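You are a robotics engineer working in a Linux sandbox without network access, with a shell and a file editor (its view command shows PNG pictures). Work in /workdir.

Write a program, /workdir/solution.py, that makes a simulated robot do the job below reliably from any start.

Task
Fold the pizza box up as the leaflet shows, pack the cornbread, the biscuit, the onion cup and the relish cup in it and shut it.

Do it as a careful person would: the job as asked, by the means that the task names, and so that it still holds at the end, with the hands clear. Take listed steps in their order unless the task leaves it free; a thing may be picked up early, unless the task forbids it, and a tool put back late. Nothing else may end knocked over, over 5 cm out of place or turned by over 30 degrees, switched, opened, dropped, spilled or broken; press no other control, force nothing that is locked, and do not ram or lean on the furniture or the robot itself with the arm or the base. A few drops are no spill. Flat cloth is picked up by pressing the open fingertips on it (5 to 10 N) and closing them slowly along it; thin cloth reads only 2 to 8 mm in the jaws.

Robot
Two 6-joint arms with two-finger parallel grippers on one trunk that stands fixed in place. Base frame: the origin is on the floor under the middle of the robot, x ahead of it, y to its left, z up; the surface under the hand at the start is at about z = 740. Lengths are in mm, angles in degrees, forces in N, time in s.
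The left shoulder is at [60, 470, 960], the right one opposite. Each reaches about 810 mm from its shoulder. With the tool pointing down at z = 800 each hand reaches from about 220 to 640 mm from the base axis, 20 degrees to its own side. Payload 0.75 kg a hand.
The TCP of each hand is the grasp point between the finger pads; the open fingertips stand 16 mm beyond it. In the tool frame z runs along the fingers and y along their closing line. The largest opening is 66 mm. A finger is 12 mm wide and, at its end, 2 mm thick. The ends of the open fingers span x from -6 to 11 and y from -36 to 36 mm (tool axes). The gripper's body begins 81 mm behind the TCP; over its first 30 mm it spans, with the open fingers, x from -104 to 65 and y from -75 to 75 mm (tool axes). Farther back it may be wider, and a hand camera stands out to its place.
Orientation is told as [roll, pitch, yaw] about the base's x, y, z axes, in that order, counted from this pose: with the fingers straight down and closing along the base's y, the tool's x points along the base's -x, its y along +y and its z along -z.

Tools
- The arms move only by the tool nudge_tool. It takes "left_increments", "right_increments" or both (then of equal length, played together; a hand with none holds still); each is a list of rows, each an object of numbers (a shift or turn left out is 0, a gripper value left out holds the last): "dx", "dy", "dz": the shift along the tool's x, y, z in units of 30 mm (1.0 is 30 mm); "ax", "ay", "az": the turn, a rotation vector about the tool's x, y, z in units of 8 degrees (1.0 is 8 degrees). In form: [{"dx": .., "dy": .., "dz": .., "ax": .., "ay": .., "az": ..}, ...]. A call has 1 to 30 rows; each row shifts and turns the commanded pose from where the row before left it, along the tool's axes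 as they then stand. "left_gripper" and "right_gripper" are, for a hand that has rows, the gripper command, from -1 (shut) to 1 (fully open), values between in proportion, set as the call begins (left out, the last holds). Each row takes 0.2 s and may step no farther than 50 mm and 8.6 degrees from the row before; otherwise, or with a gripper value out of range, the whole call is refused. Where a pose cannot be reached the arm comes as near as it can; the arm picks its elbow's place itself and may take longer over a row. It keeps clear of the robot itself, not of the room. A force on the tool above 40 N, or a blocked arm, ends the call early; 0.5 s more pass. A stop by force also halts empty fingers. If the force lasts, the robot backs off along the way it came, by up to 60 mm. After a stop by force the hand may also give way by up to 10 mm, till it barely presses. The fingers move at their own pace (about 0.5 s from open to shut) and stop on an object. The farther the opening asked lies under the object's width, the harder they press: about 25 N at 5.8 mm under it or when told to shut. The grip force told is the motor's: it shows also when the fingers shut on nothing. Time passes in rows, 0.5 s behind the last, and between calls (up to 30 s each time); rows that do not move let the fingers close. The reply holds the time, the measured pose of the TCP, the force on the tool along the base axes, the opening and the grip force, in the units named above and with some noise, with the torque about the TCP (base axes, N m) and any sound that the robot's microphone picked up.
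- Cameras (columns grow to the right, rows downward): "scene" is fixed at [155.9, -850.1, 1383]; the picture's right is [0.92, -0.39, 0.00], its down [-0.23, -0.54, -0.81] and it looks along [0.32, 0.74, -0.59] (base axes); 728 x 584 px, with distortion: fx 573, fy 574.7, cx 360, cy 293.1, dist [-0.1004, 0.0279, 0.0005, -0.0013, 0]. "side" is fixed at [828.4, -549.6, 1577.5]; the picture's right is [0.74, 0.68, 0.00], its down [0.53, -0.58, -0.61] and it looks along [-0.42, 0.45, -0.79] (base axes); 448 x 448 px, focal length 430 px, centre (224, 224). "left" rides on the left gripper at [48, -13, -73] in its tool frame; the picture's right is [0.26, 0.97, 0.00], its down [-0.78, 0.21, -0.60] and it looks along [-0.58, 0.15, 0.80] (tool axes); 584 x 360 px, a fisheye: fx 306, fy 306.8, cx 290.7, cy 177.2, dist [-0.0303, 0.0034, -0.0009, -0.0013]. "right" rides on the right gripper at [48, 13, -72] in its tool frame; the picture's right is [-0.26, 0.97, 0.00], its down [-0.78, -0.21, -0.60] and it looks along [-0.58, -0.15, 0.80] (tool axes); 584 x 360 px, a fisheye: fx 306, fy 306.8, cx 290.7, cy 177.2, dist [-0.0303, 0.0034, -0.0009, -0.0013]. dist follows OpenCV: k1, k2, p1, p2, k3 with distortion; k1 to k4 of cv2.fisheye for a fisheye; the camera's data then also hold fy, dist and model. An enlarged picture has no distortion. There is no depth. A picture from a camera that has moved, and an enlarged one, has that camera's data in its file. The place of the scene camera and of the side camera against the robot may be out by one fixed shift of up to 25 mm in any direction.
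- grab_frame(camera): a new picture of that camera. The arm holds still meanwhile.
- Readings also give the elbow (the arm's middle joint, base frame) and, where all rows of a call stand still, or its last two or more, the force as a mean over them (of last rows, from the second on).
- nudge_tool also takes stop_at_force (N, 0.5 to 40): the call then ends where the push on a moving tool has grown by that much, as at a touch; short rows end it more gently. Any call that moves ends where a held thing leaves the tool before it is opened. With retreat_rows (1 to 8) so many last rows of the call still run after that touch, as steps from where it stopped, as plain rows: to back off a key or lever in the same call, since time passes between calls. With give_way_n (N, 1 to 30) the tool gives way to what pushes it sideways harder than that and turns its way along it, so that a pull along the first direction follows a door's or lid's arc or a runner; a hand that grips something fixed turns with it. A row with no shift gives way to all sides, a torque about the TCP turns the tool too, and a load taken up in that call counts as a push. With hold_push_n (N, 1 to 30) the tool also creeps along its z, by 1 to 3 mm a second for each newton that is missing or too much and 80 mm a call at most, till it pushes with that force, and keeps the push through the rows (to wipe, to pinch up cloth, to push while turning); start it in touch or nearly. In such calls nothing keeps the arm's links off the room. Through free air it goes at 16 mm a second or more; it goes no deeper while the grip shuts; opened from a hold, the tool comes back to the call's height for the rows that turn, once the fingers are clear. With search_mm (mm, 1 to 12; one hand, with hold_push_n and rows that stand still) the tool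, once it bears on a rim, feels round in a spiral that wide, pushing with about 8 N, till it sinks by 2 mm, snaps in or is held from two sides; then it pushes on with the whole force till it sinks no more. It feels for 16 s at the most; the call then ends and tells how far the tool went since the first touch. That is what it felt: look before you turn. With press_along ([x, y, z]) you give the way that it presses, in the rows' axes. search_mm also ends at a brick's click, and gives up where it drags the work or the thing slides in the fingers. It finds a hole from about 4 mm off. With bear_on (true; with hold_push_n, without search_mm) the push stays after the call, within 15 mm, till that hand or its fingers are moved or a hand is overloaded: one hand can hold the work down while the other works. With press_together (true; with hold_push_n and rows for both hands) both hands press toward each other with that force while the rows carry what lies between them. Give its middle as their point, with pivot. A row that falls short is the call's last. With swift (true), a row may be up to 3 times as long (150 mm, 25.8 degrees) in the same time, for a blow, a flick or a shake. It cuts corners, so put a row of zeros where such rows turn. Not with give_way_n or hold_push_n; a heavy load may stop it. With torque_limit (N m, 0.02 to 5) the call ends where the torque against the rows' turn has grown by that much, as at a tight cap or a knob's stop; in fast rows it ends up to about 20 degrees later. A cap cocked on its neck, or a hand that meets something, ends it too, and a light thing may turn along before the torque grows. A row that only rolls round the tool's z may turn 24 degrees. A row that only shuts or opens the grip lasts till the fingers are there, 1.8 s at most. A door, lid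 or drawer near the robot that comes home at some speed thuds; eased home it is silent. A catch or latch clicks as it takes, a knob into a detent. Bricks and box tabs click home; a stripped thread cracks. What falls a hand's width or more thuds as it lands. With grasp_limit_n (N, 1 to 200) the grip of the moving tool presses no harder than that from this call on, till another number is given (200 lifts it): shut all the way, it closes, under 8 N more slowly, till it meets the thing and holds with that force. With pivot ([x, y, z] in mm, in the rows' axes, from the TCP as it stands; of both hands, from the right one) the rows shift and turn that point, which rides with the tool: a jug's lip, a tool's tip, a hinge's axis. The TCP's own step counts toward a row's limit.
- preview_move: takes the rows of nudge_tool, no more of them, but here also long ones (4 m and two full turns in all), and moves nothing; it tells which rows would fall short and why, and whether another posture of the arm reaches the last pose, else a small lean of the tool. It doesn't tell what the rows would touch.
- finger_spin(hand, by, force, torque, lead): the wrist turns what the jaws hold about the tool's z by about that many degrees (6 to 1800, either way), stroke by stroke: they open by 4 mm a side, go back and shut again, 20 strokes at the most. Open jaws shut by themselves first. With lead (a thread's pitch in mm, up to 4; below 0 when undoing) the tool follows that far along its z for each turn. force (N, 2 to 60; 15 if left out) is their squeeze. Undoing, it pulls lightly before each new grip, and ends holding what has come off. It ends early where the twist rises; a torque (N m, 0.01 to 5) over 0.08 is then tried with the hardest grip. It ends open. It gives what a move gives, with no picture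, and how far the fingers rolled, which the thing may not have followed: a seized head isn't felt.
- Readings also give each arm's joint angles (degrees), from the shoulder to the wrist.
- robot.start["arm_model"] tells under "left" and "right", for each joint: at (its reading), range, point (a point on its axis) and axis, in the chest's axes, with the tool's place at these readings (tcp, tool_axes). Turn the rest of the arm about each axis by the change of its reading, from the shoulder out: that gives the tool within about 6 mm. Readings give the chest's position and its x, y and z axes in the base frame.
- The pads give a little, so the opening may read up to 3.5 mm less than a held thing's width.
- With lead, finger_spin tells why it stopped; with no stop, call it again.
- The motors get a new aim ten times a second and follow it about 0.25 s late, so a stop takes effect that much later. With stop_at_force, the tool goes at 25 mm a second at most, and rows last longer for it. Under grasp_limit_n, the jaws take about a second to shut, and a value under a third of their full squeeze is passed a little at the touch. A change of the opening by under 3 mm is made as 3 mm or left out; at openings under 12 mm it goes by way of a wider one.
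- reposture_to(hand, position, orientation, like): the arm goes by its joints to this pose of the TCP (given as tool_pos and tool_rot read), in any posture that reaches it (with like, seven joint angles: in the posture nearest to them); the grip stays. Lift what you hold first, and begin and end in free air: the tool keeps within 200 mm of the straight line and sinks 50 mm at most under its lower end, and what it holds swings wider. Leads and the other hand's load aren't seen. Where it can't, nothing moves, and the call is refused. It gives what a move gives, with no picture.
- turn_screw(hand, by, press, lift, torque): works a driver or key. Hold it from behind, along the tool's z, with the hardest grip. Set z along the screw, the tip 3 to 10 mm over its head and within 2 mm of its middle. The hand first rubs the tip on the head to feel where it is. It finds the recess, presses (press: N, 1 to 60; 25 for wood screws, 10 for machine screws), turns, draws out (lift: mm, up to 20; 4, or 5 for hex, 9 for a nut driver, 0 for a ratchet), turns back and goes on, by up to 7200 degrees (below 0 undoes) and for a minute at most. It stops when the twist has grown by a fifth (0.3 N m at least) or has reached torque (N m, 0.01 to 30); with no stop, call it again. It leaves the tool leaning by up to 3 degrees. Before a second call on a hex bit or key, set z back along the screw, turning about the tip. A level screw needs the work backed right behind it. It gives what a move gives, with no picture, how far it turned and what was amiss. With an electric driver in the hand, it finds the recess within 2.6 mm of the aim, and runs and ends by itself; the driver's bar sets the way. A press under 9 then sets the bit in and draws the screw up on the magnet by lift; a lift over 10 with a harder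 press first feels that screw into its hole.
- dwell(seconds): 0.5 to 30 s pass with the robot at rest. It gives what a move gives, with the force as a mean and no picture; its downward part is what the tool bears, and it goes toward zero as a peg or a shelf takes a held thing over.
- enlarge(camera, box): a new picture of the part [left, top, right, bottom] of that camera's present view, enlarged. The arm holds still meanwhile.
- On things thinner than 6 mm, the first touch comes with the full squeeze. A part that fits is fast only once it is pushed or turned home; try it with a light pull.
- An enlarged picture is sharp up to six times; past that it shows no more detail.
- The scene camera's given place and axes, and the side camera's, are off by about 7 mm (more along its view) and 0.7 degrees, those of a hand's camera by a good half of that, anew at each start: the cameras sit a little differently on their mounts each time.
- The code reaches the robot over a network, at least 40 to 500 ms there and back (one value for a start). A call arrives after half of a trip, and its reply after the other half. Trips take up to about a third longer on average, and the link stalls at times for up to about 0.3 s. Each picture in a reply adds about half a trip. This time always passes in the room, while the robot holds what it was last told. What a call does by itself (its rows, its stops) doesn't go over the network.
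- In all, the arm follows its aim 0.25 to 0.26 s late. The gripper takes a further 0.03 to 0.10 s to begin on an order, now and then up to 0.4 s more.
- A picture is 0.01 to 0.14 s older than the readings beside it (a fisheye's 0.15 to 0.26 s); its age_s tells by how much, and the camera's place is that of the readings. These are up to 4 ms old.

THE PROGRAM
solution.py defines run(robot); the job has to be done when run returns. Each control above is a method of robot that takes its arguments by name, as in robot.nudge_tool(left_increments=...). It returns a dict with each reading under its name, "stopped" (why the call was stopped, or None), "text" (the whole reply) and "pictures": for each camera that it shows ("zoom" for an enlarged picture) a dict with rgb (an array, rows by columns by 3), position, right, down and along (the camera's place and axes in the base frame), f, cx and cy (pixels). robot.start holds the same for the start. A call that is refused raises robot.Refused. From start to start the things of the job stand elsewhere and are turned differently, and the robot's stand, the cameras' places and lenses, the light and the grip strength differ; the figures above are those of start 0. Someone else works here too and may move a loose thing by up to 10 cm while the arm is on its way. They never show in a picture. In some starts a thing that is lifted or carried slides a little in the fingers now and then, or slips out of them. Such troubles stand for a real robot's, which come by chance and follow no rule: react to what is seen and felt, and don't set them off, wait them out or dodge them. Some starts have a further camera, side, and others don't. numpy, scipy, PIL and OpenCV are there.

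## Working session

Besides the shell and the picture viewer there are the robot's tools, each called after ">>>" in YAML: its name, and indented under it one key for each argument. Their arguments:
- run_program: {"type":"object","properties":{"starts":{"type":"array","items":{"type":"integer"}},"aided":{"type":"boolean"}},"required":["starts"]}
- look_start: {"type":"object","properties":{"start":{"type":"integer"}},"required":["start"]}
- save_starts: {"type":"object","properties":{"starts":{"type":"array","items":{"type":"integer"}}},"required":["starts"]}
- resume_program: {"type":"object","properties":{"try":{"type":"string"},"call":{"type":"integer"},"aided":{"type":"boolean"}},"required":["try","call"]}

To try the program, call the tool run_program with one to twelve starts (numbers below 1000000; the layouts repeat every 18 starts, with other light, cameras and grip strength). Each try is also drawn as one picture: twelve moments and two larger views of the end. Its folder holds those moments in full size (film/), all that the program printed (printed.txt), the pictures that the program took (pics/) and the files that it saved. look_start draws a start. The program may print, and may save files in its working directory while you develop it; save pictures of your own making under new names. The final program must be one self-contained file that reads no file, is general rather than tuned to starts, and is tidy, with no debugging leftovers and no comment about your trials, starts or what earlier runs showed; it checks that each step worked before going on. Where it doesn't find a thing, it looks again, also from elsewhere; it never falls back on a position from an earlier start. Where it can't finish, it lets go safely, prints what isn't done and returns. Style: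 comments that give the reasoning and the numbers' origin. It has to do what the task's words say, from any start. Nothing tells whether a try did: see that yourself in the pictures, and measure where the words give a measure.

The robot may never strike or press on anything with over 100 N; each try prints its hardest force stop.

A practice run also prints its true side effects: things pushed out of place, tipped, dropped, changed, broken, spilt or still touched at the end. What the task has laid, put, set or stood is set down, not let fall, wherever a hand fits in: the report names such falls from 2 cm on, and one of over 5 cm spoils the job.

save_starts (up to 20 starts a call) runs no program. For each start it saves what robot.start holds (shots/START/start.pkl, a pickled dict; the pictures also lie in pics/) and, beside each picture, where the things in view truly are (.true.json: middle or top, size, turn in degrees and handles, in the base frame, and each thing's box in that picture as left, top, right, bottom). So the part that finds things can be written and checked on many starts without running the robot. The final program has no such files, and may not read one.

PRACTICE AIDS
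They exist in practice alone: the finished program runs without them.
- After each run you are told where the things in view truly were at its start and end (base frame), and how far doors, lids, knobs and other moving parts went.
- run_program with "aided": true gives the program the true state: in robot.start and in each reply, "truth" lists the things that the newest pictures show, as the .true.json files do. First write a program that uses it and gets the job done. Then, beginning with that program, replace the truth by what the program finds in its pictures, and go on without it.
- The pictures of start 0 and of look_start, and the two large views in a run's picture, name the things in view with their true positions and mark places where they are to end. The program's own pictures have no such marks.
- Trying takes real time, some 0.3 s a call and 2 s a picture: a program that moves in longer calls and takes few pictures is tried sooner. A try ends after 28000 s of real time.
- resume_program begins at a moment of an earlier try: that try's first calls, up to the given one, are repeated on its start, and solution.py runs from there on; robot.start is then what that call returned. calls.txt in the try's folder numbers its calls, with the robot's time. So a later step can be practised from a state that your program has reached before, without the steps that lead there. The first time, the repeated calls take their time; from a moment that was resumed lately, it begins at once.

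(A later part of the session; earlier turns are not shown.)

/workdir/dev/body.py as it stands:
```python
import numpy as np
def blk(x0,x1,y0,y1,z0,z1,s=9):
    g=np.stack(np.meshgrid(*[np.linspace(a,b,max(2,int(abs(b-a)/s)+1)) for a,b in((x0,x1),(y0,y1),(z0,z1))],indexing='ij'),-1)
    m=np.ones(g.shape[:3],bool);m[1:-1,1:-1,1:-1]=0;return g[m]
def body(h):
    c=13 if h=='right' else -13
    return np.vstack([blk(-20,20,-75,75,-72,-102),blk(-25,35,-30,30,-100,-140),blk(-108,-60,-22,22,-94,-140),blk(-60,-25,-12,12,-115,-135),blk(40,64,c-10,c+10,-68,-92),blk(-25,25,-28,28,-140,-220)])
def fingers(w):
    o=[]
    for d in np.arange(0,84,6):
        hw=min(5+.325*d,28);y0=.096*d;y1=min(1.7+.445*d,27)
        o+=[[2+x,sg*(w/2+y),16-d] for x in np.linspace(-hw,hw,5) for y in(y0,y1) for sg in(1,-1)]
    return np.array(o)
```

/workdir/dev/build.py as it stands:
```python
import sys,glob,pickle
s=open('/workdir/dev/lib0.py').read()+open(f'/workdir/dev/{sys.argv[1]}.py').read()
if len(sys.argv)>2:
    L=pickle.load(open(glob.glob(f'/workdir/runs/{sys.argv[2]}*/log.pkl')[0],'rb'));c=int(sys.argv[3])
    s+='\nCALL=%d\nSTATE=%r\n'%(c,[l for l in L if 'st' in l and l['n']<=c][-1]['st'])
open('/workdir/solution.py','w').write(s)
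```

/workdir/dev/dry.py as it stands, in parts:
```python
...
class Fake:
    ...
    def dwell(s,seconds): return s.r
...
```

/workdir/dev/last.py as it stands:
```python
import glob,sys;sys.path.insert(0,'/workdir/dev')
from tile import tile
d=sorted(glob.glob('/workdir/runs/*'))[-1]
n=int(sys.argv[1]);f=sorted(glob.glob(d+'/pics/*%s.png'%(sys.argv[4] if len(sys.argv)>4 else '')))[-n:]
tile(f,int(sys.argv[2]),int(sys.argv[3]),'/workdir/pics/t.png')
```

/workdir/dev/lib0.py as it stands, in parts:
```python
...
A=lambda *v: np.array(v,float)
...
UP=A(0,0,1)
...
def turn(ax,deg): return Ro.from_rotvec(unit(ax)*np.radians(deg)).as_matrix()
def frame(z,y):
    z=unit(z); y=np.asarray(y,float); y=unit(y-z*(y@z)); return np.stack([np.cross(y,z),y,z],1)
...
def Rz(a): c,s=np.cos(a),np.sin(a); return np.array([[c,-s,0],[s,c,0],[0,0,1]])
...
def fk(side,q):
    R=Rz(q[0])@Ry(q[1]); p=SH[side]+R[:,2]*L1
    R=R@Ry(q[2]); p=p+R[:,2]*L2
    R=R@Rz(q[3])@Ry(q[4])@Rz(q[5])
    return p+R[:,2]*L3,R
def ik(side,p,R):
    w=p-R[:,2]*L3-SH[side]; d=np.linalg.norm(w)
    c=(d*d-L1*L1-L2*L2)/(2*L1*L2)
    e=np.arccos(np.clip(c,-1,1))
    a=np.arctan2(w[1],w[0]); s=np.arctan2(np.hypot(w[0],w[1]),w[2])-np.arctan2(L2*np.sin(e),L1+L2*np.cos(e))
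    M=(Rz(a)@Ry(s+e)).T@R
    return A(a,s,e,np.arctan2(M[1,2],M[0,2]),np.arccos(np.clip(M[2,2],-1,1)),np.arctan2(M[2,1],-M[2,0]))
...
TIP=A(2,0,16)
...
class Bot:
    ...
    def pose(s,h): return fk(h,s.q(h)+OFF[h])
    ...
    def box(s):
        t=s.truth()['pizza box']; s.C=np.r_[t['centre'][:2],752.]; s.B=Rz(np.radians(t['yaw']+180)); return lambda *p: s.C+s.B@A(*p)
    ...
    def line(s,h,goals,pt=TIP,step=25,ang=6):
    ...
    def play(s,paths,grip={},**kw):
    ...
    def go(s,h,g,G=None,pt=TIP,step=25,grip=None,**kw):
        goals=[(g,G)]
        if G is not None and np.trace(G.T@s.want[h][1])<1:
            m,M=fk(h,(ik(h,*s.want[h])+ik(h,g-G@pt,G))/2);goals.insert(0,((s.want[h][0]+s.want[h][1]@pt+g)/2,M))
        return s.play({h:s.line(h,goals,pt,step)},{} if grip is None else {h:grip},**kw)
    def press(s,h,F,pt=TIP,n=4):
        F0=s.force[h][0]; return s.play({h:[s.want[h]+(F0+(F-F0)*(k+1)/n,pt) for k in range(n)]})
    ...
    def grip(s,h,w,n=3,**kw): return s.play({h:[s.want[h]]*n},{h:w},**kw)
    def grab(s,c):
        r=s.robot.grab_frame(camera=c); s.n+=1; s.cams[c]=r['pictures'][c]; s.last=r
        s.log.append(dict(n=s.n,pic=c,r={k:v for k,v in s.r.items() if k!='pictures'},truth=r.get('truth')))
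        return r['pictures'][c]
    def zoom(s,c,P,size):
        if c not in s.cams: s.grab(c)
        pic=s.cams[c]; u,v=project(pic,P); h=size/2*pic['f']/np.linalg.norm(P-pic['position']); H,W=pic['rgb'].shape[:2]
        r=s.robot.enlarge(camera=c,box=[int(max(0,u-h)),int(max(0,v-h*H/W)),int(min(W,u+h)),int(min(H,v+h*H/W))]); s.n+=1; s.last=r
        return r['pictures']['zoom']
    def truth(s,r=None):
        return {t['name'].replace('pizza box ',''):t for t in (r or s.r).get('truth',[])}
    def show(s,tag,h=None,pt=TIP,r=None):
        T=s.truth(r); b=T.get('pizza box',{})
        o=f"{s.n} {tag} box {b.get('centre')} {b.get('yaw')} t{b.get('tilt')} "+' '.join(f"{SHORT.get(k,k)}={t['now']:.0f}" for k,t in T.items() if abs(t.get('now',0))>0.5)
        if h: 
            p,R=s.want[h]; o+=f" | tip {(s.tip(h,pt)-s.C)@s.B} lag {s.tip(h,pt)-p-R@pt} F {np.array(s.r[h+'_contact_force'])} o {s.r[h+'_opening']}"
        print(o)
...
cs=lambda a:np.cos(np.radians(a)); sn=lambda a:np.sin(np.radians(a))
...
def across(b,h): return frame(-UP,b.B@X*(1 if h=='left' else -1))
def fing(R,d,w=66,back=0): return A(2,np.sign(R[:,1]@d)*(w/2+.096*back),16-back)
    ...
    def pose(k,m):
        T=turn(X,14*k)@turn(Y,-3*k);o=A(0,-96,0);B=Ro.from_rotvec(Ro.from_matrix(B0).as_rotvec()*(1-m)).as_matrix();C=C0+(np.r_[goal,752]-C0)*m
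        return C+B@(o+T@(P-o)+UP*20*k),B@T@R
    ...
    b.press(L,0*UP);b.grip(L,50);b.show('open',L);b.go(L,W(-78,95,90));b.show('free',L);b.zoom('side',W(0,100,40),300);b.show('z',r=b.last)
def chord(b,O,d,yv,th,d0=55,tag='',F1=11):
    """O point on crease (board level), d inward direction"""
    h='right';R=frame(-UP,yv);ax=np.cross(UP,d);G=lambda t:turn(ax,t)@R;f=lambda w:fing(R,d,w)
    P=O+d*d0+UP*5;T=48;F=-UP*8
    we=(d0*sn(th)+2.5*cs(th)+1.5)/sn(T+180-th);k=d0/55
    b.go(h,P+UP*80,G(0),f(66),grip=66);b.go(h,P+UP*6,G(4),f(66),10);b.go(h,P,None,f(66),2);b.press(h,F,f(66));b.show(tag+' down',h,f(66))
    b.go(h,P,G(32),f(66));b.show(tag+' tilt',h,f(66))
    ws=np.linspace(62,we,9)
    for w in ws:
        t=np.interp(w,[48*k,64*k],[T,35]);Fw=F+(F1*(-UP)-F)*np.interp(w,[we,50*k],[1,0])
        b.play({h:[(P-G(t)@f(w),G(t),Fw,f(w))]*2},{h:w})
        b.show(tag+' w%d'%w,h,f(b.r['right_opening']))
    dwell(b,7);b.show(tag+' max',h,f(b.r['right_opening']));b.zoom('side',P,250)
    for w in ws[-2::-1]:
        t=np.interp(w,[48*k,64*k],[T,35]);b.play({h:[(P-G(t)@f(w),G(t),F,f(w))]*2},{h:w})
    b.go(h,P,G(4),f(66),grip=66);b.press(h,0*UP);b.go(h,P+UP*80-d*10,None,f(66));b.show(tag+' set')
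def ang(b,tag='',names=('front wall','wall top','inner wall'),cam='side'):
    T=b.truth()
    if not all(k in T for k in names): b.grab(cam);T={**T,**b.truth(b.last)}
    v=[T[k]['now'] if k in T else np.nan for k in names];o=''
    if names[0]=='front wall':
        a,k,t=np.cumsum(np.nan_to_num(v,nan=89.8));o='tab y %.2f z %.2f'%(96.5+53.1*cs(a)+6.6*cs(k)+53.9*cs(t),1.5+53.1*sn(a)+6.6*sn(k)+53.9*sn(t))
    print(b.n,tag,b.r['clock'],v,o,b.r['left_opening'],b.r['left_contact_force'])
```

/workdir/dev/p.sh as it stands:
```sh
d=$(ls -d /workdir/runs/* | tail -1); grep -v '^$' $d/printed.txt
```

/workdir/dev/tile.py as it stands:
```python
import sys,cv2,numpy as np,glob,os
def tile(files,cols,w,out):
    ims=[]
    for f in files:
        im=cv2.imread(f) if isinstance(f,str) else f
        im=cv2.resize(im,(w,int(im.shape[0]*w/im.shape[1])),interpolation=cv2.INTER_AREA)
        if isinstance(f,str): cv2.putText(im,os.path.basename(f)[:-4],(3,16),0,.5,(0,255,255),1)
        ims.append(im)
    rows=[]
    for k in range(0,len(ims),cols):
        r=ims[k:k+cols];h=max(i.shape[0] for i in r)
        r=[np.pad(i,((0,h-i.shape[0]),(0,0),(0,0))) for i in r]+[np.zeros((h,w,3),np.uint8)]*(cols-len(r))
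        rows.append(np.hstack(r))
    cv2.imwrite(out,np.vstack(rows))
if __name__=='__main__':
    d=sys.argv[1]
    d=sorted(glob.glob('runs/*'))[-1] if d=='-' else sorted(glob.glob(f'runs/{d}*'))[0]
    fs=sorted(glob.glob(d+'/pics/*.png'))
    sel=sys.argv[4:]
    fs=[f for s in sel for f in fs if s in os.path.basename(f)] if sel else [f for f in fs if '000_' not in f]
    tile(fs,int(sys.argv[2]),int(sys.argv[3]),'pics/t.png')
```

```bash
cd /workdir
cat dev/dry.py; cat > dev/e10.py <<'E'
def clamp(b,x=-5):
    W=b.box();L='left';R=b.B@turn(Y,-24)@frame(-UP,Y)
    b.go(L,W(x-25,93,85),R,grip=50);b.go(L,W(x,93,22),step=10);b.grip(L,0);b.show('clamp',L)
    o=W(0,98,0);P=W(x,93,22);ax=b.B@X
    return lambda p:(o+turn(ax,-p)@(P-o),turn(ax,-p)@R)
def bend(b,O,c,u,n,r,al,top,tag):
    h='right'
    def at(t,sg,back=0):
        d=u*cs(t)+n*sn(t);z=-(d*sn(al)+c*cs(al));return O+d*r-z*back,frame(z,sg*(n*cs(t)-u*sn(t)))
    sg=min((1,-1),key=lambda s:max(abs(ik(h,at(t,s)[0],at(t,s)[1])[5]) for t in range(0,top,10)))
    for t in (0,40,80,top): print(np.degrees(ik(h,*at(t,sg))))
    P,R=at(0,sg,70);jgo(b,h,P+n*50,R,66);b.go(h,P,R);b.go(h,at(0,sg)[0],step=10);b.zoom('side',O,300);b.grip(h,0);b.show(tag+' pinch',h)
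    b.play({h:b.line(h,[at(t,sg) for t in np.linspace(0,top,26)[1:]])});dwell(b,5);b.zoom('side',O,300);b.grab('side');b.show(tag+' max',h,r=b.last)
    b.play({h:b.line(h,[at(t,sg) for t in np.linspace(top,.52*top,10)[1:]])});b.grip(h,40);P,R=at(.52*top,sg,90);b.go(h,P+n*50);b.grab('side');b.show(tag+' set',r=b.last)
def jgo(b,h,P,R,w):
    q0=ik(h,*b.want[h]);q1=ik(h,P-R@TIP,R);P0=b.want[h][0]+b.want[h][1]@TIP
    b.play({h:b.line(h,[(P0+(P-P0)*k,fk(h,q0+(q1-q0)*k)[1]) for k in np.linspace(0,1,7)[1:]],ang=7)},{h:w})
def main(b):
    L='left';pose=clamp(b);W=b.box()
    b.play({L:b.line(L,[pose(p) for p in np.linspace(0,36,13)[1:]])});b.press(L,-UP*10);b.grab('side');b.show('pitched',L,r=b.last);print(b.truth(b.last).get('lid flap'))
    T=turn(b.B@X,-30);o=W(0,98,0);V=lambda *p:o+T@(W(*p)-o);B=T@b.B;print(V(0,-355,1.5))
    for s in (-1,1): bend(b,V(s*86.3,-287,1.5),-B@Y,s*B@X,B@UP,23,28,122,'wing%d'%s)
    bend(b,V(0,-332,1.5),B@X,-B@Y,B@UP,22,90,115,'flap')
    b.press(L,0*UP);b.play({L:b.line(L,[pose(p) for p in np.linspace(36,0,13)[1:]])});b.grab('side');b.show('down',L,r=b.last)
E
python3 dev/build.py e10 046 216; python3 dev/dry.py 0 382 -120 | grep -v '^$' | cut -c1-150
```

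```text
import sys,json,os;sys.path.insert(0,'/workdir/dev')
from lib0 import *
n=sys.argv[1] if len(sys.argv)>1 else '0'
from body import *
from scipy.spatial import cKDTree
BODY={h:body(h) for h in SH};WID={h:66 for h in SH}
_=np.array([[x,y,z] for x in(-17,17) for y in(-75,0,75) for z in(-72,-100)]+[[62,y,-78] for y in(-20,20)]+[[x,y,z] for x in(-60,-104) for y in(-22,22) for z in(-95,-135)]+[[0,0,-140],[0,0,-200]],float)
class Fake:
    class Refused(Exception): pass
    def __init__(s):
        s.start=pickle.load(open(f'/workdir/shots/{n}/start.pkl','rb'));s.start['truth']=json.load(open(f'/workdir/shots/{n}/pics/000_scene.true.json'))['things']
        if len(sys.argv)>2:
            for t in s.start['truth']:
                if t['name']=='pizza box': t['centre'][:2]=map(float,sys.argv[2:4])
        s.r=dict(s.start);s.c={};s.n=0
        for h in SH: q=ik(h,np.array(s.r[h+'_tool_pos']),rot(s.r[h+'_tool_rot']));s.c[h]=fk(h,q-sag(h,q))
        if 'STATE' in g: s.c=pickle.loads(g['STATE'])[0]
    def nudge_tool(s,**k):
        s.n+=1;s.r=dict(s.r);msg=set()
        for h in SH:
            if h+'_gripper' in k: WID[h]=33*(k[h+'_gripper']+1)
            for row in k.get(h+'_increments',[]):
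                p,R=s.c[h];d=30*A(*[row.get(a,0) for a in('dx','dy','dz')]);w=8*A(*[row.get(a,0) for a in('ax','ay','az')])
                if np.linalg.norm(d)>50 or np.linalg.norm(w)>8.6: msg.add('STEP '+h)
                s.c[h]=(p+R@d,R@Ro.from_rotvec(np.radians(w)).as_matrix());q=ik(h,*s.c[h]);D=np.degrees(q)
                if D[1]>81 or D[2]<3 or D[4]>125 or D[4]<5 or abs(D[5])>174 or abs(D[3])>174: lim=D.round();msg.add('LIMIT '+h)
                p,R=fk(h,q+sag(h,q));s.r[h+'_tool_pos']=list(p);s.r[h+'_tool_rot']=list(Ro.from_matrix(R@R0).as_euler('xyz',degrees=True))
                Q=p+np.vstack([BODY[h],fingers(WID[h])])@R.T
                if Q[:len(BODY[h]),2].min()<735: msg.add('BODYLOW '+h)
                if ((Q[:,0]<192)&(Q[:,2]<842)).any(): msg.add('PLATFORM '+h)
        Wn=g['BOT'].want;a,b=[Wn[h][0]+np.vstack([BODY[h],fingers(WID[h])])@Wn[h][1].T for h in SH];dd=cKDTree(a).query(b)[0];d=dd.min()
        if d<20: msg.add('CLOSE %d at %s L %s R %s'%(d,(b[dd.argmin()]-g['BOT'].C).round(),(Wn['left'][0]-g['BOT'].C).round(),(Wn['right'][0]-g['BOT'].C).round()))
        if msg: sys.stderr.write(f"{s.n} {msg} {lim if any('LIM' in m for m in msg) else ''}\n")
        return s.r
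    def grab_frame(s,camera): s.n+=1;return s.r
    def preview_move(s,**k): return dict(text="")
    def dwell(s,seconds): return s.r
    def enlarge(s,camera,box): s.n+=1;return dict(s.r,pictures={'zoom':s.r['pictures'][camera]})
src=open('/workdir/solution.py').read();os.chdir('/tmp');g={}
import io,contextlib
with contextlib.redirect_stdout(io.StringIO()): exec(src,g);g['run'](Fake())
print('dry ok')
dry ok4 {'LIMIT left'} [ -57.   48.   90.   96.    4. -162.]
5 {'LIMIT left'} [ -57.   49.   90.   95.    3. -162.]
19 {'LIMIT right'} [ -8.  67.  15.  63. 129.   3.]
20 {'LIMIT right'} [-10.  68.  23.  57. 127.  -7.]
21 {'LIMIT right'} [ -9.  64.  28.  55. 125.  -9.]
43 {'LIMIT left'} [ -57.   48.   90.   96.    4. -162.]
```

```bash
cd /workdir && sed -i 's/with contextlib.redirect_stdout(io.StringIO())/with contextlib.redirect_stdout(sys.stdout if os.environ.get("V") else io.StringIO())/' dev/dry.py && sed -i 's/def clamp(b,x=-5)/def clamp(b,x=-25)/; s/turn(Y,-24)/turn(Y,-8)/; s/W(x-25,93,85)/W(x-10,93,85)/; s/23,28,122/23,26-4*s,122/; s/at(0,sg,70)/at(0,sg,55)/' dev/e10.py && python3 dev/build.py e10 046 216; V=1 python3 dev/dry.py 0 382 -120 | grep -v '^$' | grep -v ' box '| cut -c1-150
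```

```text
None
[ 387.1 -413.5  979.8]
[-17.6 -13.9 152.4  82.7  61.4 -59.3]
[  0.8 -22.4 140.7  53.   47.8  19.7]
[  6.3  -9.7 124.2  34.2  61.5  72.3]
[  3.2   7.9 110.   33.7  80.8 104.8]
[ -4.7  50.9  61.5  51.7 103.9 -22.8]
[ -1.3  42.   66.3  42.3  95.  -56.7]
[  0.7  29.4  81.   39.2  77.9 -93.8]
[  -0.5   18.5   99.2   48.8   59.6 -142.1]
[-19.3  19.5 104.8  54.4  88.1 -39.2]
[ 0.1  7.7 99.1 20.8 74.6 -6.7]
[ 25.1  13.3  92.4 -18.3  83.1  27.7]
[ 38.6  28.4  88.1 -41.4 101.   43.7]
dry ok
```

>>> resume_program:
  try: "046_start0"
  call: 216
  aided: true

```text
start 0: the program ran to its end; ended at 666 s after 48 calls; force stops 0; side effects: pz box front is still touched; pz box inner is still touched; picture: runs/048_start0/film.png
truly, at the start (base frame, mm): pizza box middle [452.0, -150.0, 753.0], turned -179.0 degrees; cornbread middle [334.0, 158.0, 770.0], turned -68.0 degrees; pizza box inside top [452.0, -151.0, 755.0], turned -179.0 degrees; biscuit middle [406.0, 170.0, 769.0], turned 103.0 degrees; onion cup middle [490.0, 164.0, 766.0], turned 91.0 degrees; relish cup middle [569.0, 165.0, 766.0], turned 91.0 degrees; sheet pan middle [435.0, 220.0, 757.0], turned 126.0 degrees; pizza box right side middle [334.0, -151.0, 753.0], turned to 0.0 degrees (shut 90.0, open 0.0); pizza box right front ear middle [333.0, -29.0, 753.0], turned to -0.0 degrees (shut 90.0, open 0.0); black packing board middle [453.0, -171.0, 746.0], turned -89.0 degrees; pizza box front wall middle [451.0, -26.0, 753.0], turned to -0.0 degrees (shut 90.0, open 0.0); pizza box right back ear middle [336.0, -274.0, 753.0], turned to 0.0 degrees (shut 90.0, open 0.0); pizza box inner wall middle [450.0, 33.0, 753.0], turned to 0.0 degrees (shut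 90.0, open 0.0); pizza box wall top middle [451.0, 3.0, 753.0], turned to -0.0 degrees (shut 90.0, open 0.0); pizza box back wall middle [454.0, -273.0, 753.0], turned to -0.0 degrees (shut 90.0, open 0.0); pizza box left side middle [570.0, -148.0, 753.0], turned to 0.0 degrees (shut 90.0, open 0.0)
truly, at the end (base frame, mm): pizza box middle [387.0, -117.0, 755.0], turned 179.0 degrees; cornbread middle [334.0, 159.0, 770.0], turned -68.0 degrees; pizza box inside top [387.0, -118.0, 757.0], turned 179.0 degrees; biscuit middle [406.0, 170.0, 769.0], turned 103.0 degrees; onion cup middle [490.0, 164.0, 766.0], turned 91.0 degrees; relish cup middle [569.0, 165.0, 766.0], turned 91.0 degrees; pizza box inner wall middle [388.0, -27.0, 783.0], turned to 90.0 degrees (shut 90.0, open 0.0); pizza box front wall middle [388.0, -20.0, 783.0], turned to 89.6 degrees (shut 90.0, open 0.0); pizza box wall top middle [388.0, -24.0, 810.0], turned to 90.5 degrees (shut 90.0, open 0.0); pizza box right front ear middle [325.0, -23.0, 783.0], turned to 89.6 degrees (shut 90.0, open 0.0); pizza box left front ear middle [450.0, -24.0, 784.0], turned to 89.6 degrees (shut 90.0, open 0.0); pizza box right side middle [295.0, -116.0, 782.0], turned to 89.2 degrees (shut 90.0, open 0.0); pizza box left side middle [478.0, -118.0, 783.0], turned to 89.2 degrees (shut 90.0, open 0.0); black packing board middle [452.0, -171.0, 746.0], turned -89.0 degrees; pizza box right back ear middle [323.0, -212.0, 781.0], turned to 84.9 degrees (shut 90.0, open 0.0); pizza box left back ear middle [448.0, -214.0, 781.0], turned to 84.4 degrees (shut 90.0, open 0.0)
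truly, parts that move: pizza box right side turns from 90 (shut) to 0 (open) degrees: 0 at the start, 0 to 89.3 on the way, 89.2 at the end; pizza box right front ear turns from 90 (shut) to 0 (open) degrees: -0 at the start, -0 to 89.7 on the way, 89.6 at the end; pizza box front wall turns from 90 (shut) to 0 (open) degrees: -0 at the start, -0 to 89.7 on the way, 89.6 at the end; pizza box right back ear turns from 90 (shut) to 0 (open) degrees: 0 at the start, 0 to 85 on the way, 84.9 at the end; pizza box inner wall turns from 90 (shut) to 0 (open) degrees: 0 at the start, 0 to 103.8 on the way, 90 at the end; pizza box wall top turns from 90 (shut) to 0 (open) degrees: -0 at the start, -0 to 91 on the way, 90.5 at the end; pizza box back wall turns from 90 (shut) to 0 (open) degrees: -0 at the start, -0 to 1.9 on the way, 1.9 at the end; pizza box left side turns from 90 (shut) to 0 (open) degrees: 0 at the start, 0 to 89.3 on the way, 89.2 at the end
```

```bash
cd /workdir && sh dev/p.sh | grep -v '^\[.*\]$'; python3 dev/last.py 6 3 450 zoom
```

```text
219 clamp box [383.0, -119.0, 754.0] 179.0 t0 iw=90 fw=90 wt=91 nfe=90 ffe=90 ns=89 fs=89 nbe=85 fbe=84 | tip [-27.6  93.7  19.4] lag [-2.6  0.8 -2.6] F [-4.5  8.4  2.3] o 8.5
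222 pitched box [378.0, -97.0, 806.0] 178.0 t33 fw=90 iw=90 wt=91 nfe=90 ffe=90 ns=89 lid=-6 fs=89 | tip [-29.9 108.4  18.8] lag [-3.9  2.6 -2. ] F [ 2.2 -3.7  4.1] o 8.5
{'name': 'pizza box lid flap', 'centre': [368.0, -421.0, 946.0], 'handles': [[368.0, -435.0, 951.0]], 'moves': 'turns', 'axis': [-1.0, 0.03, 0.0], 'pivot': [369.0, -400.0, 939.0], 'now': 0.0, 'shut_open': [90.0, 0.0]}
227 wing-1 pinch box [378.0, -97.0, 806.0] 178.0 t33 fw=90 iw=90 wt=91 nfe=90 nw=-1 ffe=90 ns=89 fs=89 | tip [-111.3 -233.6  193.7] lag [-2.   1.1 -0.1] F [-0.1 -2.3  4.1] o 2.2
231 wing-1 max box [383.0, -94.0, 805.0] 180.0 t32 fw=90 iw=90 wt=91 nfe=90 nw=122 ffe=90 lid=1 ns=89 fs=89 | tip [ -75.3 -224.8  209.8] lag [-1.2  0.1 -0.9] F [-5.2 -2.   1. ] o 2.0
235 wing-1 set box [380.0, -94.0, 806.0] 179.0 t33 fw=90 iw=90 wt=91 nfe=90 ffe=90 ns=89 fs=89 nw=63 nbe=85
240 wing1 pinch box [380.0, -94.0, 806.0] 179.0 t33 fw=90 iw=90 wt=90 nfe=90 fwg=-1 ffe=90 ns=89 fs=89 | tip [ 108.6 -232.6  194.9] lag [-0.7  2.1  1.1] F [ 6.9 -1.3 -2.2] o 2.2
244 wing1 max box [381.0, -95.0, 805.0] 179.0 t32 fw=90 iw=90 wt=90 nfe=90 fwg=121 ffe=90 ns=89 fs=89 | tip [  72.9 -224.   211.3] lag [-1.2  0.9  0.7] F [ 7.4 -0.2  1.4] o 2.1
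248 wing1 set box [380.0, -94.0, 805.0] 179.0 t32 fw=90 iw=90 wt=90 nfe=90 ffe=90 ns=89 fs=89 fwg=63 nbe=85
253 flap pinch box [380.0, -94.0, 806.0] 179.0 t33 lf=3 fw=90 iw=90 wt=90 nfe=90 ffe=90 ns=89 lid=-1 fs=89 fwg=63 | tip [  -1.6 -290.4  228.3] lag [-1.6  2.3  1. ] F [ 6.  -4.1  0.5] o 2.0
257 flap max box [379.0, -95.0, 805.0] 179.0 t32 lf=117 fw=90 iw=90 wt=90 nfe=90 lid=-1 ffe=90 ns=89 fwg=63 nw=63 | tip [  -2.5 -248.2  225.6] lag [-2.3  7.5 -3.3] F [-5.3 -0.7 -1.8] o 2.1
261 flap set box [379.0, -95.0, 806.0] 179.0 t33 fw=90 iw=90 wt=90 nfe=90 ffe=90 ns=89 fs=89 lf=64 nbe=85
264 down box [387.0, -117.0, 755.0] 179.0 t1 iw=90 fw=90 wt=90 nfe=90 ffe=90 ns=89 fs=89 nbe=85 fbe=84 | tip [-24.4  95.1  22.2] lag [1.7 3.1 0.2] F [-6.3 13.2  1.5] o 8.5
```

View /workdir/pics/t.png

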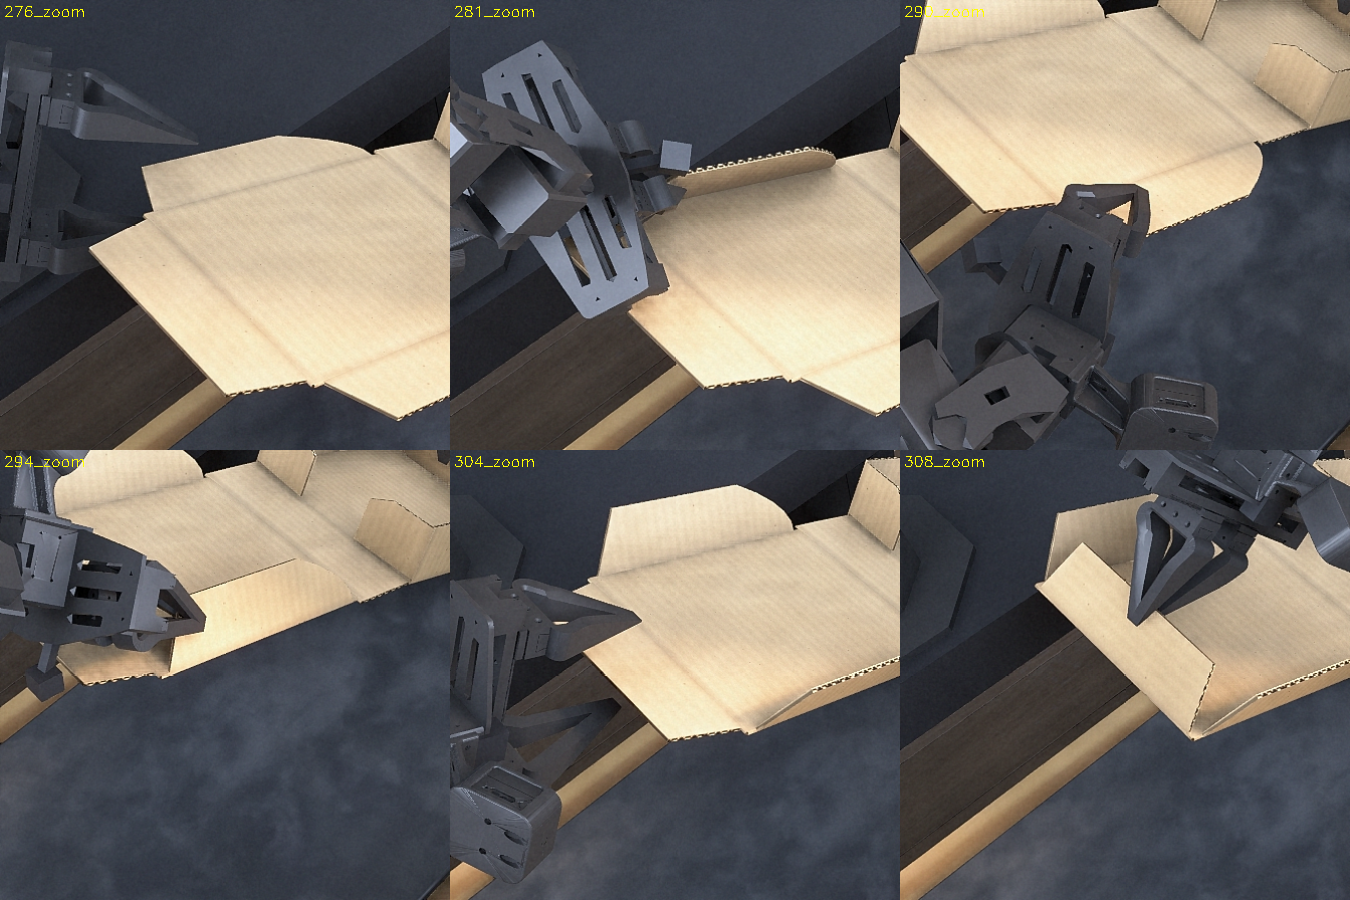

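```bash
cd /workdir
cp dev/e10.py dev/e12.py; cat dev/body.py; cat > /tmp/c.py <<'E'
import sys;sys.path.insert(0,'/workdir/dev')
from lib0 import *
from body import *
Q=np.vstack([body('right'),fingers(3)])
for sg in(1,-1):
 for r,s in((23,137),(28,145),(32,148)):
  o=[]
  for al in (15,25,35,45,60,75,90):
    u,c,n=X,-Y,UP
    for t in range(90,170):
        d=u*cs(t)+n*sn(t);z=-(d*sn(al)+c*cs(al));R=frame(z,sg*(n*cs(t)-u*sn(t)));P=A(86.3,-s,0)+d*r+(Q-TIP)@R.T
        hw=np.interp(-P[:,1],[182,182.1,228],[87,83,70.5])
        m=(P[:,2]<1.5)&(abs(P[:,0])<hw)&(P[:,1]>-228)
        if m.any(): break
    o.append((al,t,tuple(Q[m][0].round().astype(int))))
  print(sg,r,s,[(a,t,int(p[2])) for a,t,p in o])
E
python3 /tmp/c.py
```

```text
import numpy as np
def blk(x0,x1,y0,y1,z0,z1,s=9):
    g=np.stack(np.meshgrid(*[np.linspace(a,b,max(2,int(abs(b-a)/s)+1)) for a,b in((x0,x1),(y0,y1),(z0,z1))],indexing='ij'),-1)
    m=np.ones(g.shape[:3],bool);m[1:-1,1:-1,1:-1]=0;return g[m]
def body(h):
    c=13 if h=='right' else -13
    return np.vstack([blk(-20,20,-75,75,-72,-102),blk(-25,35,-30,30,-100,-140),blk(-108,-60,-22,22,-94,-140),blk(-60,-25,-12,12,-115,-135),blk(40,64,c-10,c+10,-68,-92),blk(-25,25,-28,28,-140,-220)])
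def fingers(w):
    o=[]
    for d in np.arange(0,84,6):
        hw=min(5+.325*d,28);y0=.096*d;y1=min(1.7+.445*d,27)
        o+=[[2+x,sg*(w/2+y),16-d] for x in np.linspace(-hw,hw,5) for y in(y0,y1) for sg in(1,-1)]
    return np.array(o)
1 23 137 [(15, 106, -68), (25, 120, -72), (35, 128, -72), (45, 134, -72), (60, 140, -72), (75, 144, -72), (90, 146, -72)]
1 28 145 [(15, 122, -50), (25, 131, -72), (35, 130, -72), (45, 136, -72), (60, 142, -72), (75, 145, -72), (90, 147, -72)]
1 32 148 [(15, 128, -44), (25, 133, -72), (35, 135, -72), (45, 137, -72), (60, 143, -72), (75, 146, -72), (90, 148, -72)]
-1 23 137 [(15, 108, -72), (25, 118, -72), (35, 126, -72), (45, 133, -72), (60, 139, -72), (75, 144, -72), (90, 146, -72)]
-1 28 145 [(15, 122, -50), (25, 130, -72), (35, 132, -72), (45, 135, -72), (60, 141, -72), (75, 145, -72), (90, 147, -72)]
-1 32 148 [(15, 128, -44), (25, 135, -72), (35, 134, -72), (45, 136, -72), (60, 142, -72), (75, 146, -72), (90, 148, -72)]
```

```bash
cd /workdir
python3 - <<'E'
e=open('dev/e12.py').read()
l=open('dev/lib0.py').read()
l+=e[:e.index('def main')].replace('.52*top','.6*top').replace("    for t in (0,40,80,top): print(np.degrees(ik(h,*at(t,sg))))\n","").replace("b.zoom('side',O,300);b.grip(h,0)","b.grip(h,0)").replace('dwell(b,5)','dwell(b,7)')
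l=l[:l.index('def chord')]+'''def chord(b,O,d,th,d0=42,tag=''):
    h='right';ax=np.cross(UP,d);R=turn(b.B@X,10)@across(b,h);G=lambda t:turn(ax,t)@R;f=lambda w:fing(R,d,w)
    P=O+d*d0+UP*5;T=48
    we=(d0*sn(th)+2.5*cs(th)+1.5)/sn(T+180-th)
    jgo(b,h,P-d*33+UP*80,G(0),66);b.go(h,P+UP*6,G(0),f(66),10);b.go(h,P,None,f(66),2);b.press(h,-UP*9,f(66));b.show(tag+' down',h,f(66))
    K=[(66,10,9),(58,22,9),(50,34,9),(42,44,9),(34,T,10),(26,T,11),(20,T,12),(we,T,13)]
    def to(k0,k1):
        b.play({h:[(P-G(t)@f(k1[0]),G(t),-UP*F,f(k1[0])) for w,t,F in np.linspace(k0,k1,4)[1:]]},{h:k1[0]})
    k0=(66,0,9)
    for k in K: to(k0,k);k0=k;b.show(tag+' w%d'%k[0],h,f(b.r['right_opening']))
    dwell(b,7);b.show(tag+' max',h,f(b.r['right_opening']));b.zoom('side',P,250)
    for k in K[-2::-2]: to(k0,k);k0=k
    b.press(h,0*UP);b.go(h,P+UP*80-d*5,G(0),f(66));b.show(tag+' set')
'''+l[l.index('def ang('):]
open('dev/lib0.py','w').write(l)
E
cat > dev/e10.py <<'E'
def main(b):
    L='left';b.C=A(382,-120,752);b.B=Rz(np.radians(-1));W=lambda *p:b.C+b.B@A(*p)
    R=b.B@turn(Y,-8)@frame(-UP,Y);o=W(0,98,0);P=W(-25,93,22);ax=b.B@X;pose=lambda p:(o+turn(ax,-p)@(P-o),turn(ax,-p)@R)
    T=turn(b.B@X,-30);V=lambda *p:o+T@(W(*p)-o);B=T@b.B
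    for s in (-1,1): bend(b,V(s*86.3,-291,1.5),-B@Y,s*B@X,B@UP,26,27-4*s,128,'wing%d'%s)
    bend(b,V(0,-332,1.5),B@X,-B@Y,B@UP,22,90,135,'flap')
    b.press(L,-UP*3);b.play({L:b.line(L,[pose(p) for p in np.linspace(36,-1,13)[1:]])});b.press(L,-UP*8);b.grab('side');b.show('down',L,r=b.last)
    for s in (1,-1): W=b.box();chord(b,W(s*86.3,-250,0),-s*b.B@X,158,tag='ch%d'%s)
    b.grab('side');b.show('end',r=b.last)
E
python3 dev/build.py e10 048 221; python3 dev/dry.py 0 382 -120 | cut -c1-150
```

```text
dry ok45 {'LIMIT right'} [  15.   35.  132. -180.   30.  101.]
46 {'LIMIT right'} [  15.   37.  134. -178.   38.   99.]
47 {'LIMIT right'} [  16.   38.  135. -177.   39.   99.]
48 {'LIMIT right'} [  16.   39.  135. -177.   39.   99.]
49 {'LIMIT right'} [  16.   39.  135. -177.   39.   99.]
51 {'LIMIT right'} [  15.   37.  134. -177.   39.   99.]
52 {'LIMIT right'} [  15.   36.  133. -178.   38.   99.]
53 {'LIMIT right'} [ 13.  32. 127. 175.  19. 106.]
54 {'STEP right'} 
```

```bash
cd /workdir && sed -i 's/R=turn(b.B@X,10)@across(b,h);G=lambda t:turn(ax,t)@R/R=turn(b.B@X,-12)@across(b,h);G=lambda t:turn(ax,t)@R/' dev/lib0.py; python3 dev/build.py e10 048 221; python3 dev/dry.py 0 382 -120 | cut -c1-150
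```

```text
dry ok54 {'STEP right'} 
```

>>> resume_program:
  try: "048_start0"
  call: 221
  aided: true

```text
start 0: the program ran to its end; ended at 701 s after 59 calls; force stops 0; side effects: pz box front is still touched; pz box inner is still touched; pz box lid is still touched; pz box left dust is still touched; picture: runs/049_start0/film.png
truly, at the start (base frame, mm): pizza box middle [452.0, -150.0, 753.0], turned -179.0 degrees; cornbread middle [334.0, 158.0, 770.0], turned -68.0 degrees; pizza box inside top [452.0, -151.0, 755.0], turned -179.0 degrees; biscuit middle [406.0, 170.0, 769.0], turned 103.0 degrees; onion cup middle [490.0, 164.0, 766.0], turned 91.0 degrees; relish cup middle [569.0, 165.0, 766.0], turned 91.0 degrees; sheet pan middle [435.0, 220.0, 757.0], turned 126.0 degrees; pizza box right side middle [334.0, -151.0, 753.0], turned to 0.0 degrees (shut 90.0, open 0.0); pizza box right front ear middle [333.0, -29.0, 753.0], turned to -0.0 degrees (shut 90.0, open 0.0); black packing board middle [453.0, -171.0, 746.0], turned -89.0 degrees; pizza box front wall middle [451.0, -26.0, 753.0], turned to -0.0 degrees (shut 90.0, open 0.0); pizza box right back ear middle [336.0, -274.0, 753.0], turned to 0.0 degrees (shut 90.0, open 0.0); pizza box inner wall middle [450.0, 33.0, 753.0], turned to 0.0 degrees (shut 90.0, open 0.0); pizza box wall top middle [451.0, 3.0, 753.0], turned to -0.0 degrees (shut 90.0, open 0.0); pizza box back wall middle [454.0, -273.0, 753.0], turned to -0.0 degrees (shut 90.0, open 0.0); pizza box left side middle [570.0, -148.0, 753.0], turned to 0.0 degrees (shut 90.0, open 0.0)
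truly, at the end (base frame, mm): pizza box middle [383.0, -117.0, 753.0], turned 178.0 degrees; cornbread middle [334.0, 159.0, 770.0], turned -68.0 degrees; pizza box inside top [383.0, -119.0, 755.0], turned 178.0 degrees; biscuit middle [406.0, 170.0, 769.0], turned 103.0 degrees; onion cup middle [490.0, 164.0, 766.0], turned 91.0 degrees; relish cup middle [569.0, 165.0, 766.0], turned 91.0 degrees; pizza box left lid wing middle [458.0, -364.0, 774.0], turned to 101.9 degrees (shut 90.0, open 0.0); pizza box inner wall middle [386.0, -27.0, 780.0], turned to 90.0 degrees (shut 90.0, open 0.0); pizza box front wall middle [386.0, -21.0, 780.0], turned to 90.3 degrees (shut 90.0, open 0.0); pizza box wall top middle [386.0, -25.0, 806.0], turned to 90.5 degrees (shut 90.0, open 0.0); pizza box lid middle [376.0, -358.0, 753.0], turned to 0.0 degrees (shut 90.0, open 0.0); pizza box left front ear middle [449.0, -26.0, 780.0], turned to 89.9 degrees (shut 90.0, open 0.0); pizza box lid flap middle [373.0, -453.0, 775.0], turned to 80.1 degrees (shut 90.0, open 0.0); pizza box right side middle [291.0, -114.0, 780.0], turned to 89.3 degrees (shut 90.0, open 0.0); pizza box back wall middle [379.0, -240.0, 753.0], turned to -0.0 degrees (shut 90.0, open 0.0); pizza box left back ear middle [443.0, -215.0, 780.0], turned to 84.4 degrees (shut 90.0, open 0.0)
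truly, parts that move: pizza box right side turns from 90 (shut) to 0 (open) degrees: 0 at the start, 0 to 89.3 on the way, 89.3 at the end; pizza box right front ear turns from 90 (shut) to 0 (open) degrees: -0 at the start, -0 to 89.9 on the way, 89.9 at the end; pizza box front wall turns from 90 (shut) to 0 (open) degrees: -0 at the start, -0 to 90.3 on the way, 90.3 at the end; pizza box right back ear turns from 90 (shut) to 0 (open) degrees: 0 at the start, 0 to 84.9 on the way, 84.9 at the end; pizza box inner wall turns from 90 (shut) to 0 (open) degrees: 0 at the start, 0 to 90 on the way, 90 at the end; pizza box wall top turns from 90 (shut) to 0 (open) degrees: -0 at the start, -0 to 90.9 on the way, 90.5 at the end; pizza box back wall turns from 90 (shut) to 0 (open) degrees: -0 at the start, -0 to 1.9 on the way, -0 at the end; pizza box left side turns from 90 (shut) to 0 (open) degrees: 0 at the start, 0 to 89.3 on the way, 89.3 at the end
```

```bash
cd /workdir && sh dev/p.sh | sed -E 's/ (fw|iw|wt|nfe|ffe|ns|fs|nbe|fbe)=[0-9]+//g'; python3 dev/last.py 5 3 400 zoom
```

```text
225 wing-1 pinch box [378.0, -97.0, 806.0] 178.0 t33 nw=-1 | tip [-114.4 -236.8  195.2] lag [-2.1  1.4 -0.6] F [ 2.5 -0.9  1.5] o 2.3
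230 wing-1 max box [383.0, -94.0, 805.0] 180.0 t32 nw=128 lid=2 fwg=1 | tip [ -70.7 -227.3  212.9] lag [-0.4  0.6 -0.6] F [-4.2 -1.   1.2] o 2.0
234 wing-1 set box [380.0, -94.0, 806.0] 179.0 t33 nw=75
238 wing1 pinch box [380.0, -95.0, 805.0] 179.0 t33 fwg=-1 | tip [ 111.4 -237.8  195.6] lag [-0.9  0.3 -0.1] F [ 8.6 -1.4  0. ] o 2.3
242 wing1 max box [380.0, -94.0, 805.0] 179.0 t32 fwg=127 nw=75 | tip [  68.8 -227.5  215.2] lag [-1.4  0.4  1.7] F [5.7 0.2 0.6] o 2.1
246 wing1 set box [380.0, -94.0, 805.0] 179.0 t32 fwg=74
250 flap pinch box [380.0, -94.0, 806.0] 179.0 t33 lf=2 lid=-1 fwg=74 nw=75 | tip [  -1.6 -290.2  229.5] lag [-1.5  2.6  2.2] F [ 6.1 -4.2  0.6] o 2.0
254 flap max box [376.0, -97.0, 805.0] 179.0 t32 lf=136 lid=-1 fwg=74 nw=75 | tip [  -3.6 -242.9  218.5] lag [-3.4  9.6 -3.5] F [-3.8  0.4 -1.1] o 2.2
258 flap set box [376.0, -97.0, 806.0] 179.0 t33 lf=80 fwg=74
262 down box [385.0, -116.0, 753.0] 179.0 t0 | tip [-24.6  97.   19. ] lag [ 0.5  4.4 -2.9] F [-5.1 10.5  7.7] o 8.5
266 ch1 down box [385.0, -116.0, 753.0] 179.0 t0 fwg=74 lf=80 | tip [  40.5 -250.1    4.4] lag [-3.8  0.  -0.6] F [ 4.1  1.3 16.2] o 66.0
267 ch1 w66 box [385.0, -116.0, 753.0] 179.0 t0 fwg=74 lf=80 | tip [  40.  -250.1    4.9] lag [-4.4 -0.  -0.2] F [5.7 1.4 3.3] o 65.8
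268 ch1 w58 box [385.0, -116.0, 753.0] 179.0 t0 fwg=90 lf=80 | tip [  42.3 -250.     5.3] lag [-2.2  0.   0.2] F [8.7 2.7 2.7] o 57.5
269 ch1 w50 box [385.0, -116.0, 753.0] 179.0 t0 fwg=105 lf=80 nw=75 | tip [  41.6 -250.6    5.5] lag [-2.7 -0.5  0.5] F [6.4 1.3 0.9] o 50.0
270 ch1 w42 box [384.0, -117.0, 753.0] 179.0 t0 fwg=120 lf=80 nw=75 | tip [  40.5 -251.4    5.1] lag [-4.2 -1.3 -0.3] F [ 2.  -0.3 15.7] o 40.9
271 ch1 w34 box [384.0, -117.0, 753.0] 179.0 t0 fwg=131 lf=80 nw=75 | tip [  42.1 -251.7    4.6] lag [-2.8 -1.7 -1. ] F [ 3.4  0.8 15.1] o 32.3
272 ch1 w26 box [384.0, -117.0, 753.0] 178.0 t0 fwg=142 lf=80 nw=75 | tip [  41.4 -252.4    4.8] lag [-3.3 -2.3 -0.6] F [ 5.7 -2.4 13.6] o 24.9
273 ch1 w20 box [384.0, -117.0, 753.0] 178.0 t0 fwg=154 lf=80 nw=75 | tip [  41.2 -252.2    4.5] lag [-3.8 -2.1 -1.2] F [ 4.6 -3.9 14. ] o 18.1
274 ch1 w15 box [384.0, -117.0, 753.0] 178.0 t0 fwg=160 lf=80 nw=75 | tip [  41.3 -252.4    4.5] lag [-3.6 -2.4 -1.2] F [ 4.8  1.3 15.3] o 14.2
275 ch1 max box [384.0, -117.0, 753.0] 178.0 t0 fwg=160 lf=80 nw=75 | tip [  41.  -252.4    4.5] lag [-3.9 -2.3 -1.2] F [ 3.9  0.3 16.9] o 14.2
Traceback (most recent call last):
  File "solution.py", line 134, in run
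    try: main(b)
         ~~~~^^^
  File "solution.py", line 311, in main
    for s in (1,-1): W=b.box();chord(b,W(s*86.3,-250,0),-s*b.B@X,158,tag='ch%d'%s)
                               ~~~~~^^^^^^^^^^^^^^^^^^^^^^^^^^^^^^^^^^^^^^^^^^^^^^
  File "solution.py", line 279, in chord
    for k in K[-2::-2]: to(k0,k);k0=k
                        ~~^^^^^^
  File "solution.py", line 275, in to
    b.play({h:[(P-G(t)@f(k1[0]),G(t),-UP*F,f(k1[0])) for w,t,F in np.linspace(k0,k1,4)[1:]]},{h:k1[0]})
    ~~~~~~^^^^^^^^^^^^^^^^^^^^^^^^^^^^^^^^^^^^^^^^^^^^^^^^^^^^^^^^^^^^^^^^^^^^^^^^^^^^^^^^^^^^^^^^^^^^^
  File "solution.py", line 91, in play
    s.r=s.robot.nudge_tool(**args); s.n+=1
        ~~~~~~~~~~~~~~~~~~^^^^^^^^
Refused: row 1 steps farther than a row can; nothing moved
Traceback (most recent call last):
  File "solution.py", line 134, in run
    try: main(b)
         ~~~~^^^
  File "solution.py", line 311, in main
    for s in (1,-1): W=b.box();chord(b,W(s*86.3,-250,0),-s*b.B@X,158,tag='ch%d'%s)
                               ~~~~~^^^^^^^^^^^^^^^^^^^^^^^^^^^^^^^^^^^^^^^^^^^^^^
  File "solution.py", line 279, in chord
    for k in K[-2::-2]: to(k0,k);k0=k
                        ~~^^^^^^
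  File "solution.py", line 275, in to
    b.play({h:[(P-G(t)@f(k1[0]),G(t),-UP*F,f(k1[0])) for w,t,F in np.linspace(k0,k1,4)[1:]]},{h:k1[0]})
    ~~~~~~^^^^^^^^^^^^^^^^^^^^^^^^^^^^^^^^^^^^^^^^^^^^^^^^^^^^^^^^^^^^^^^^^^^^^^^^^^^^^^^^^^^^^^^^^^^^^
  File "solution.py", line 91, in play
    s.r=s.robot.nudge_tool(**args); s.n+=1
        ~~~~~~~~~~~~~~~~~~^^^^^^^^
Refused: row 1 steps farther than a row can; nothing moved
```

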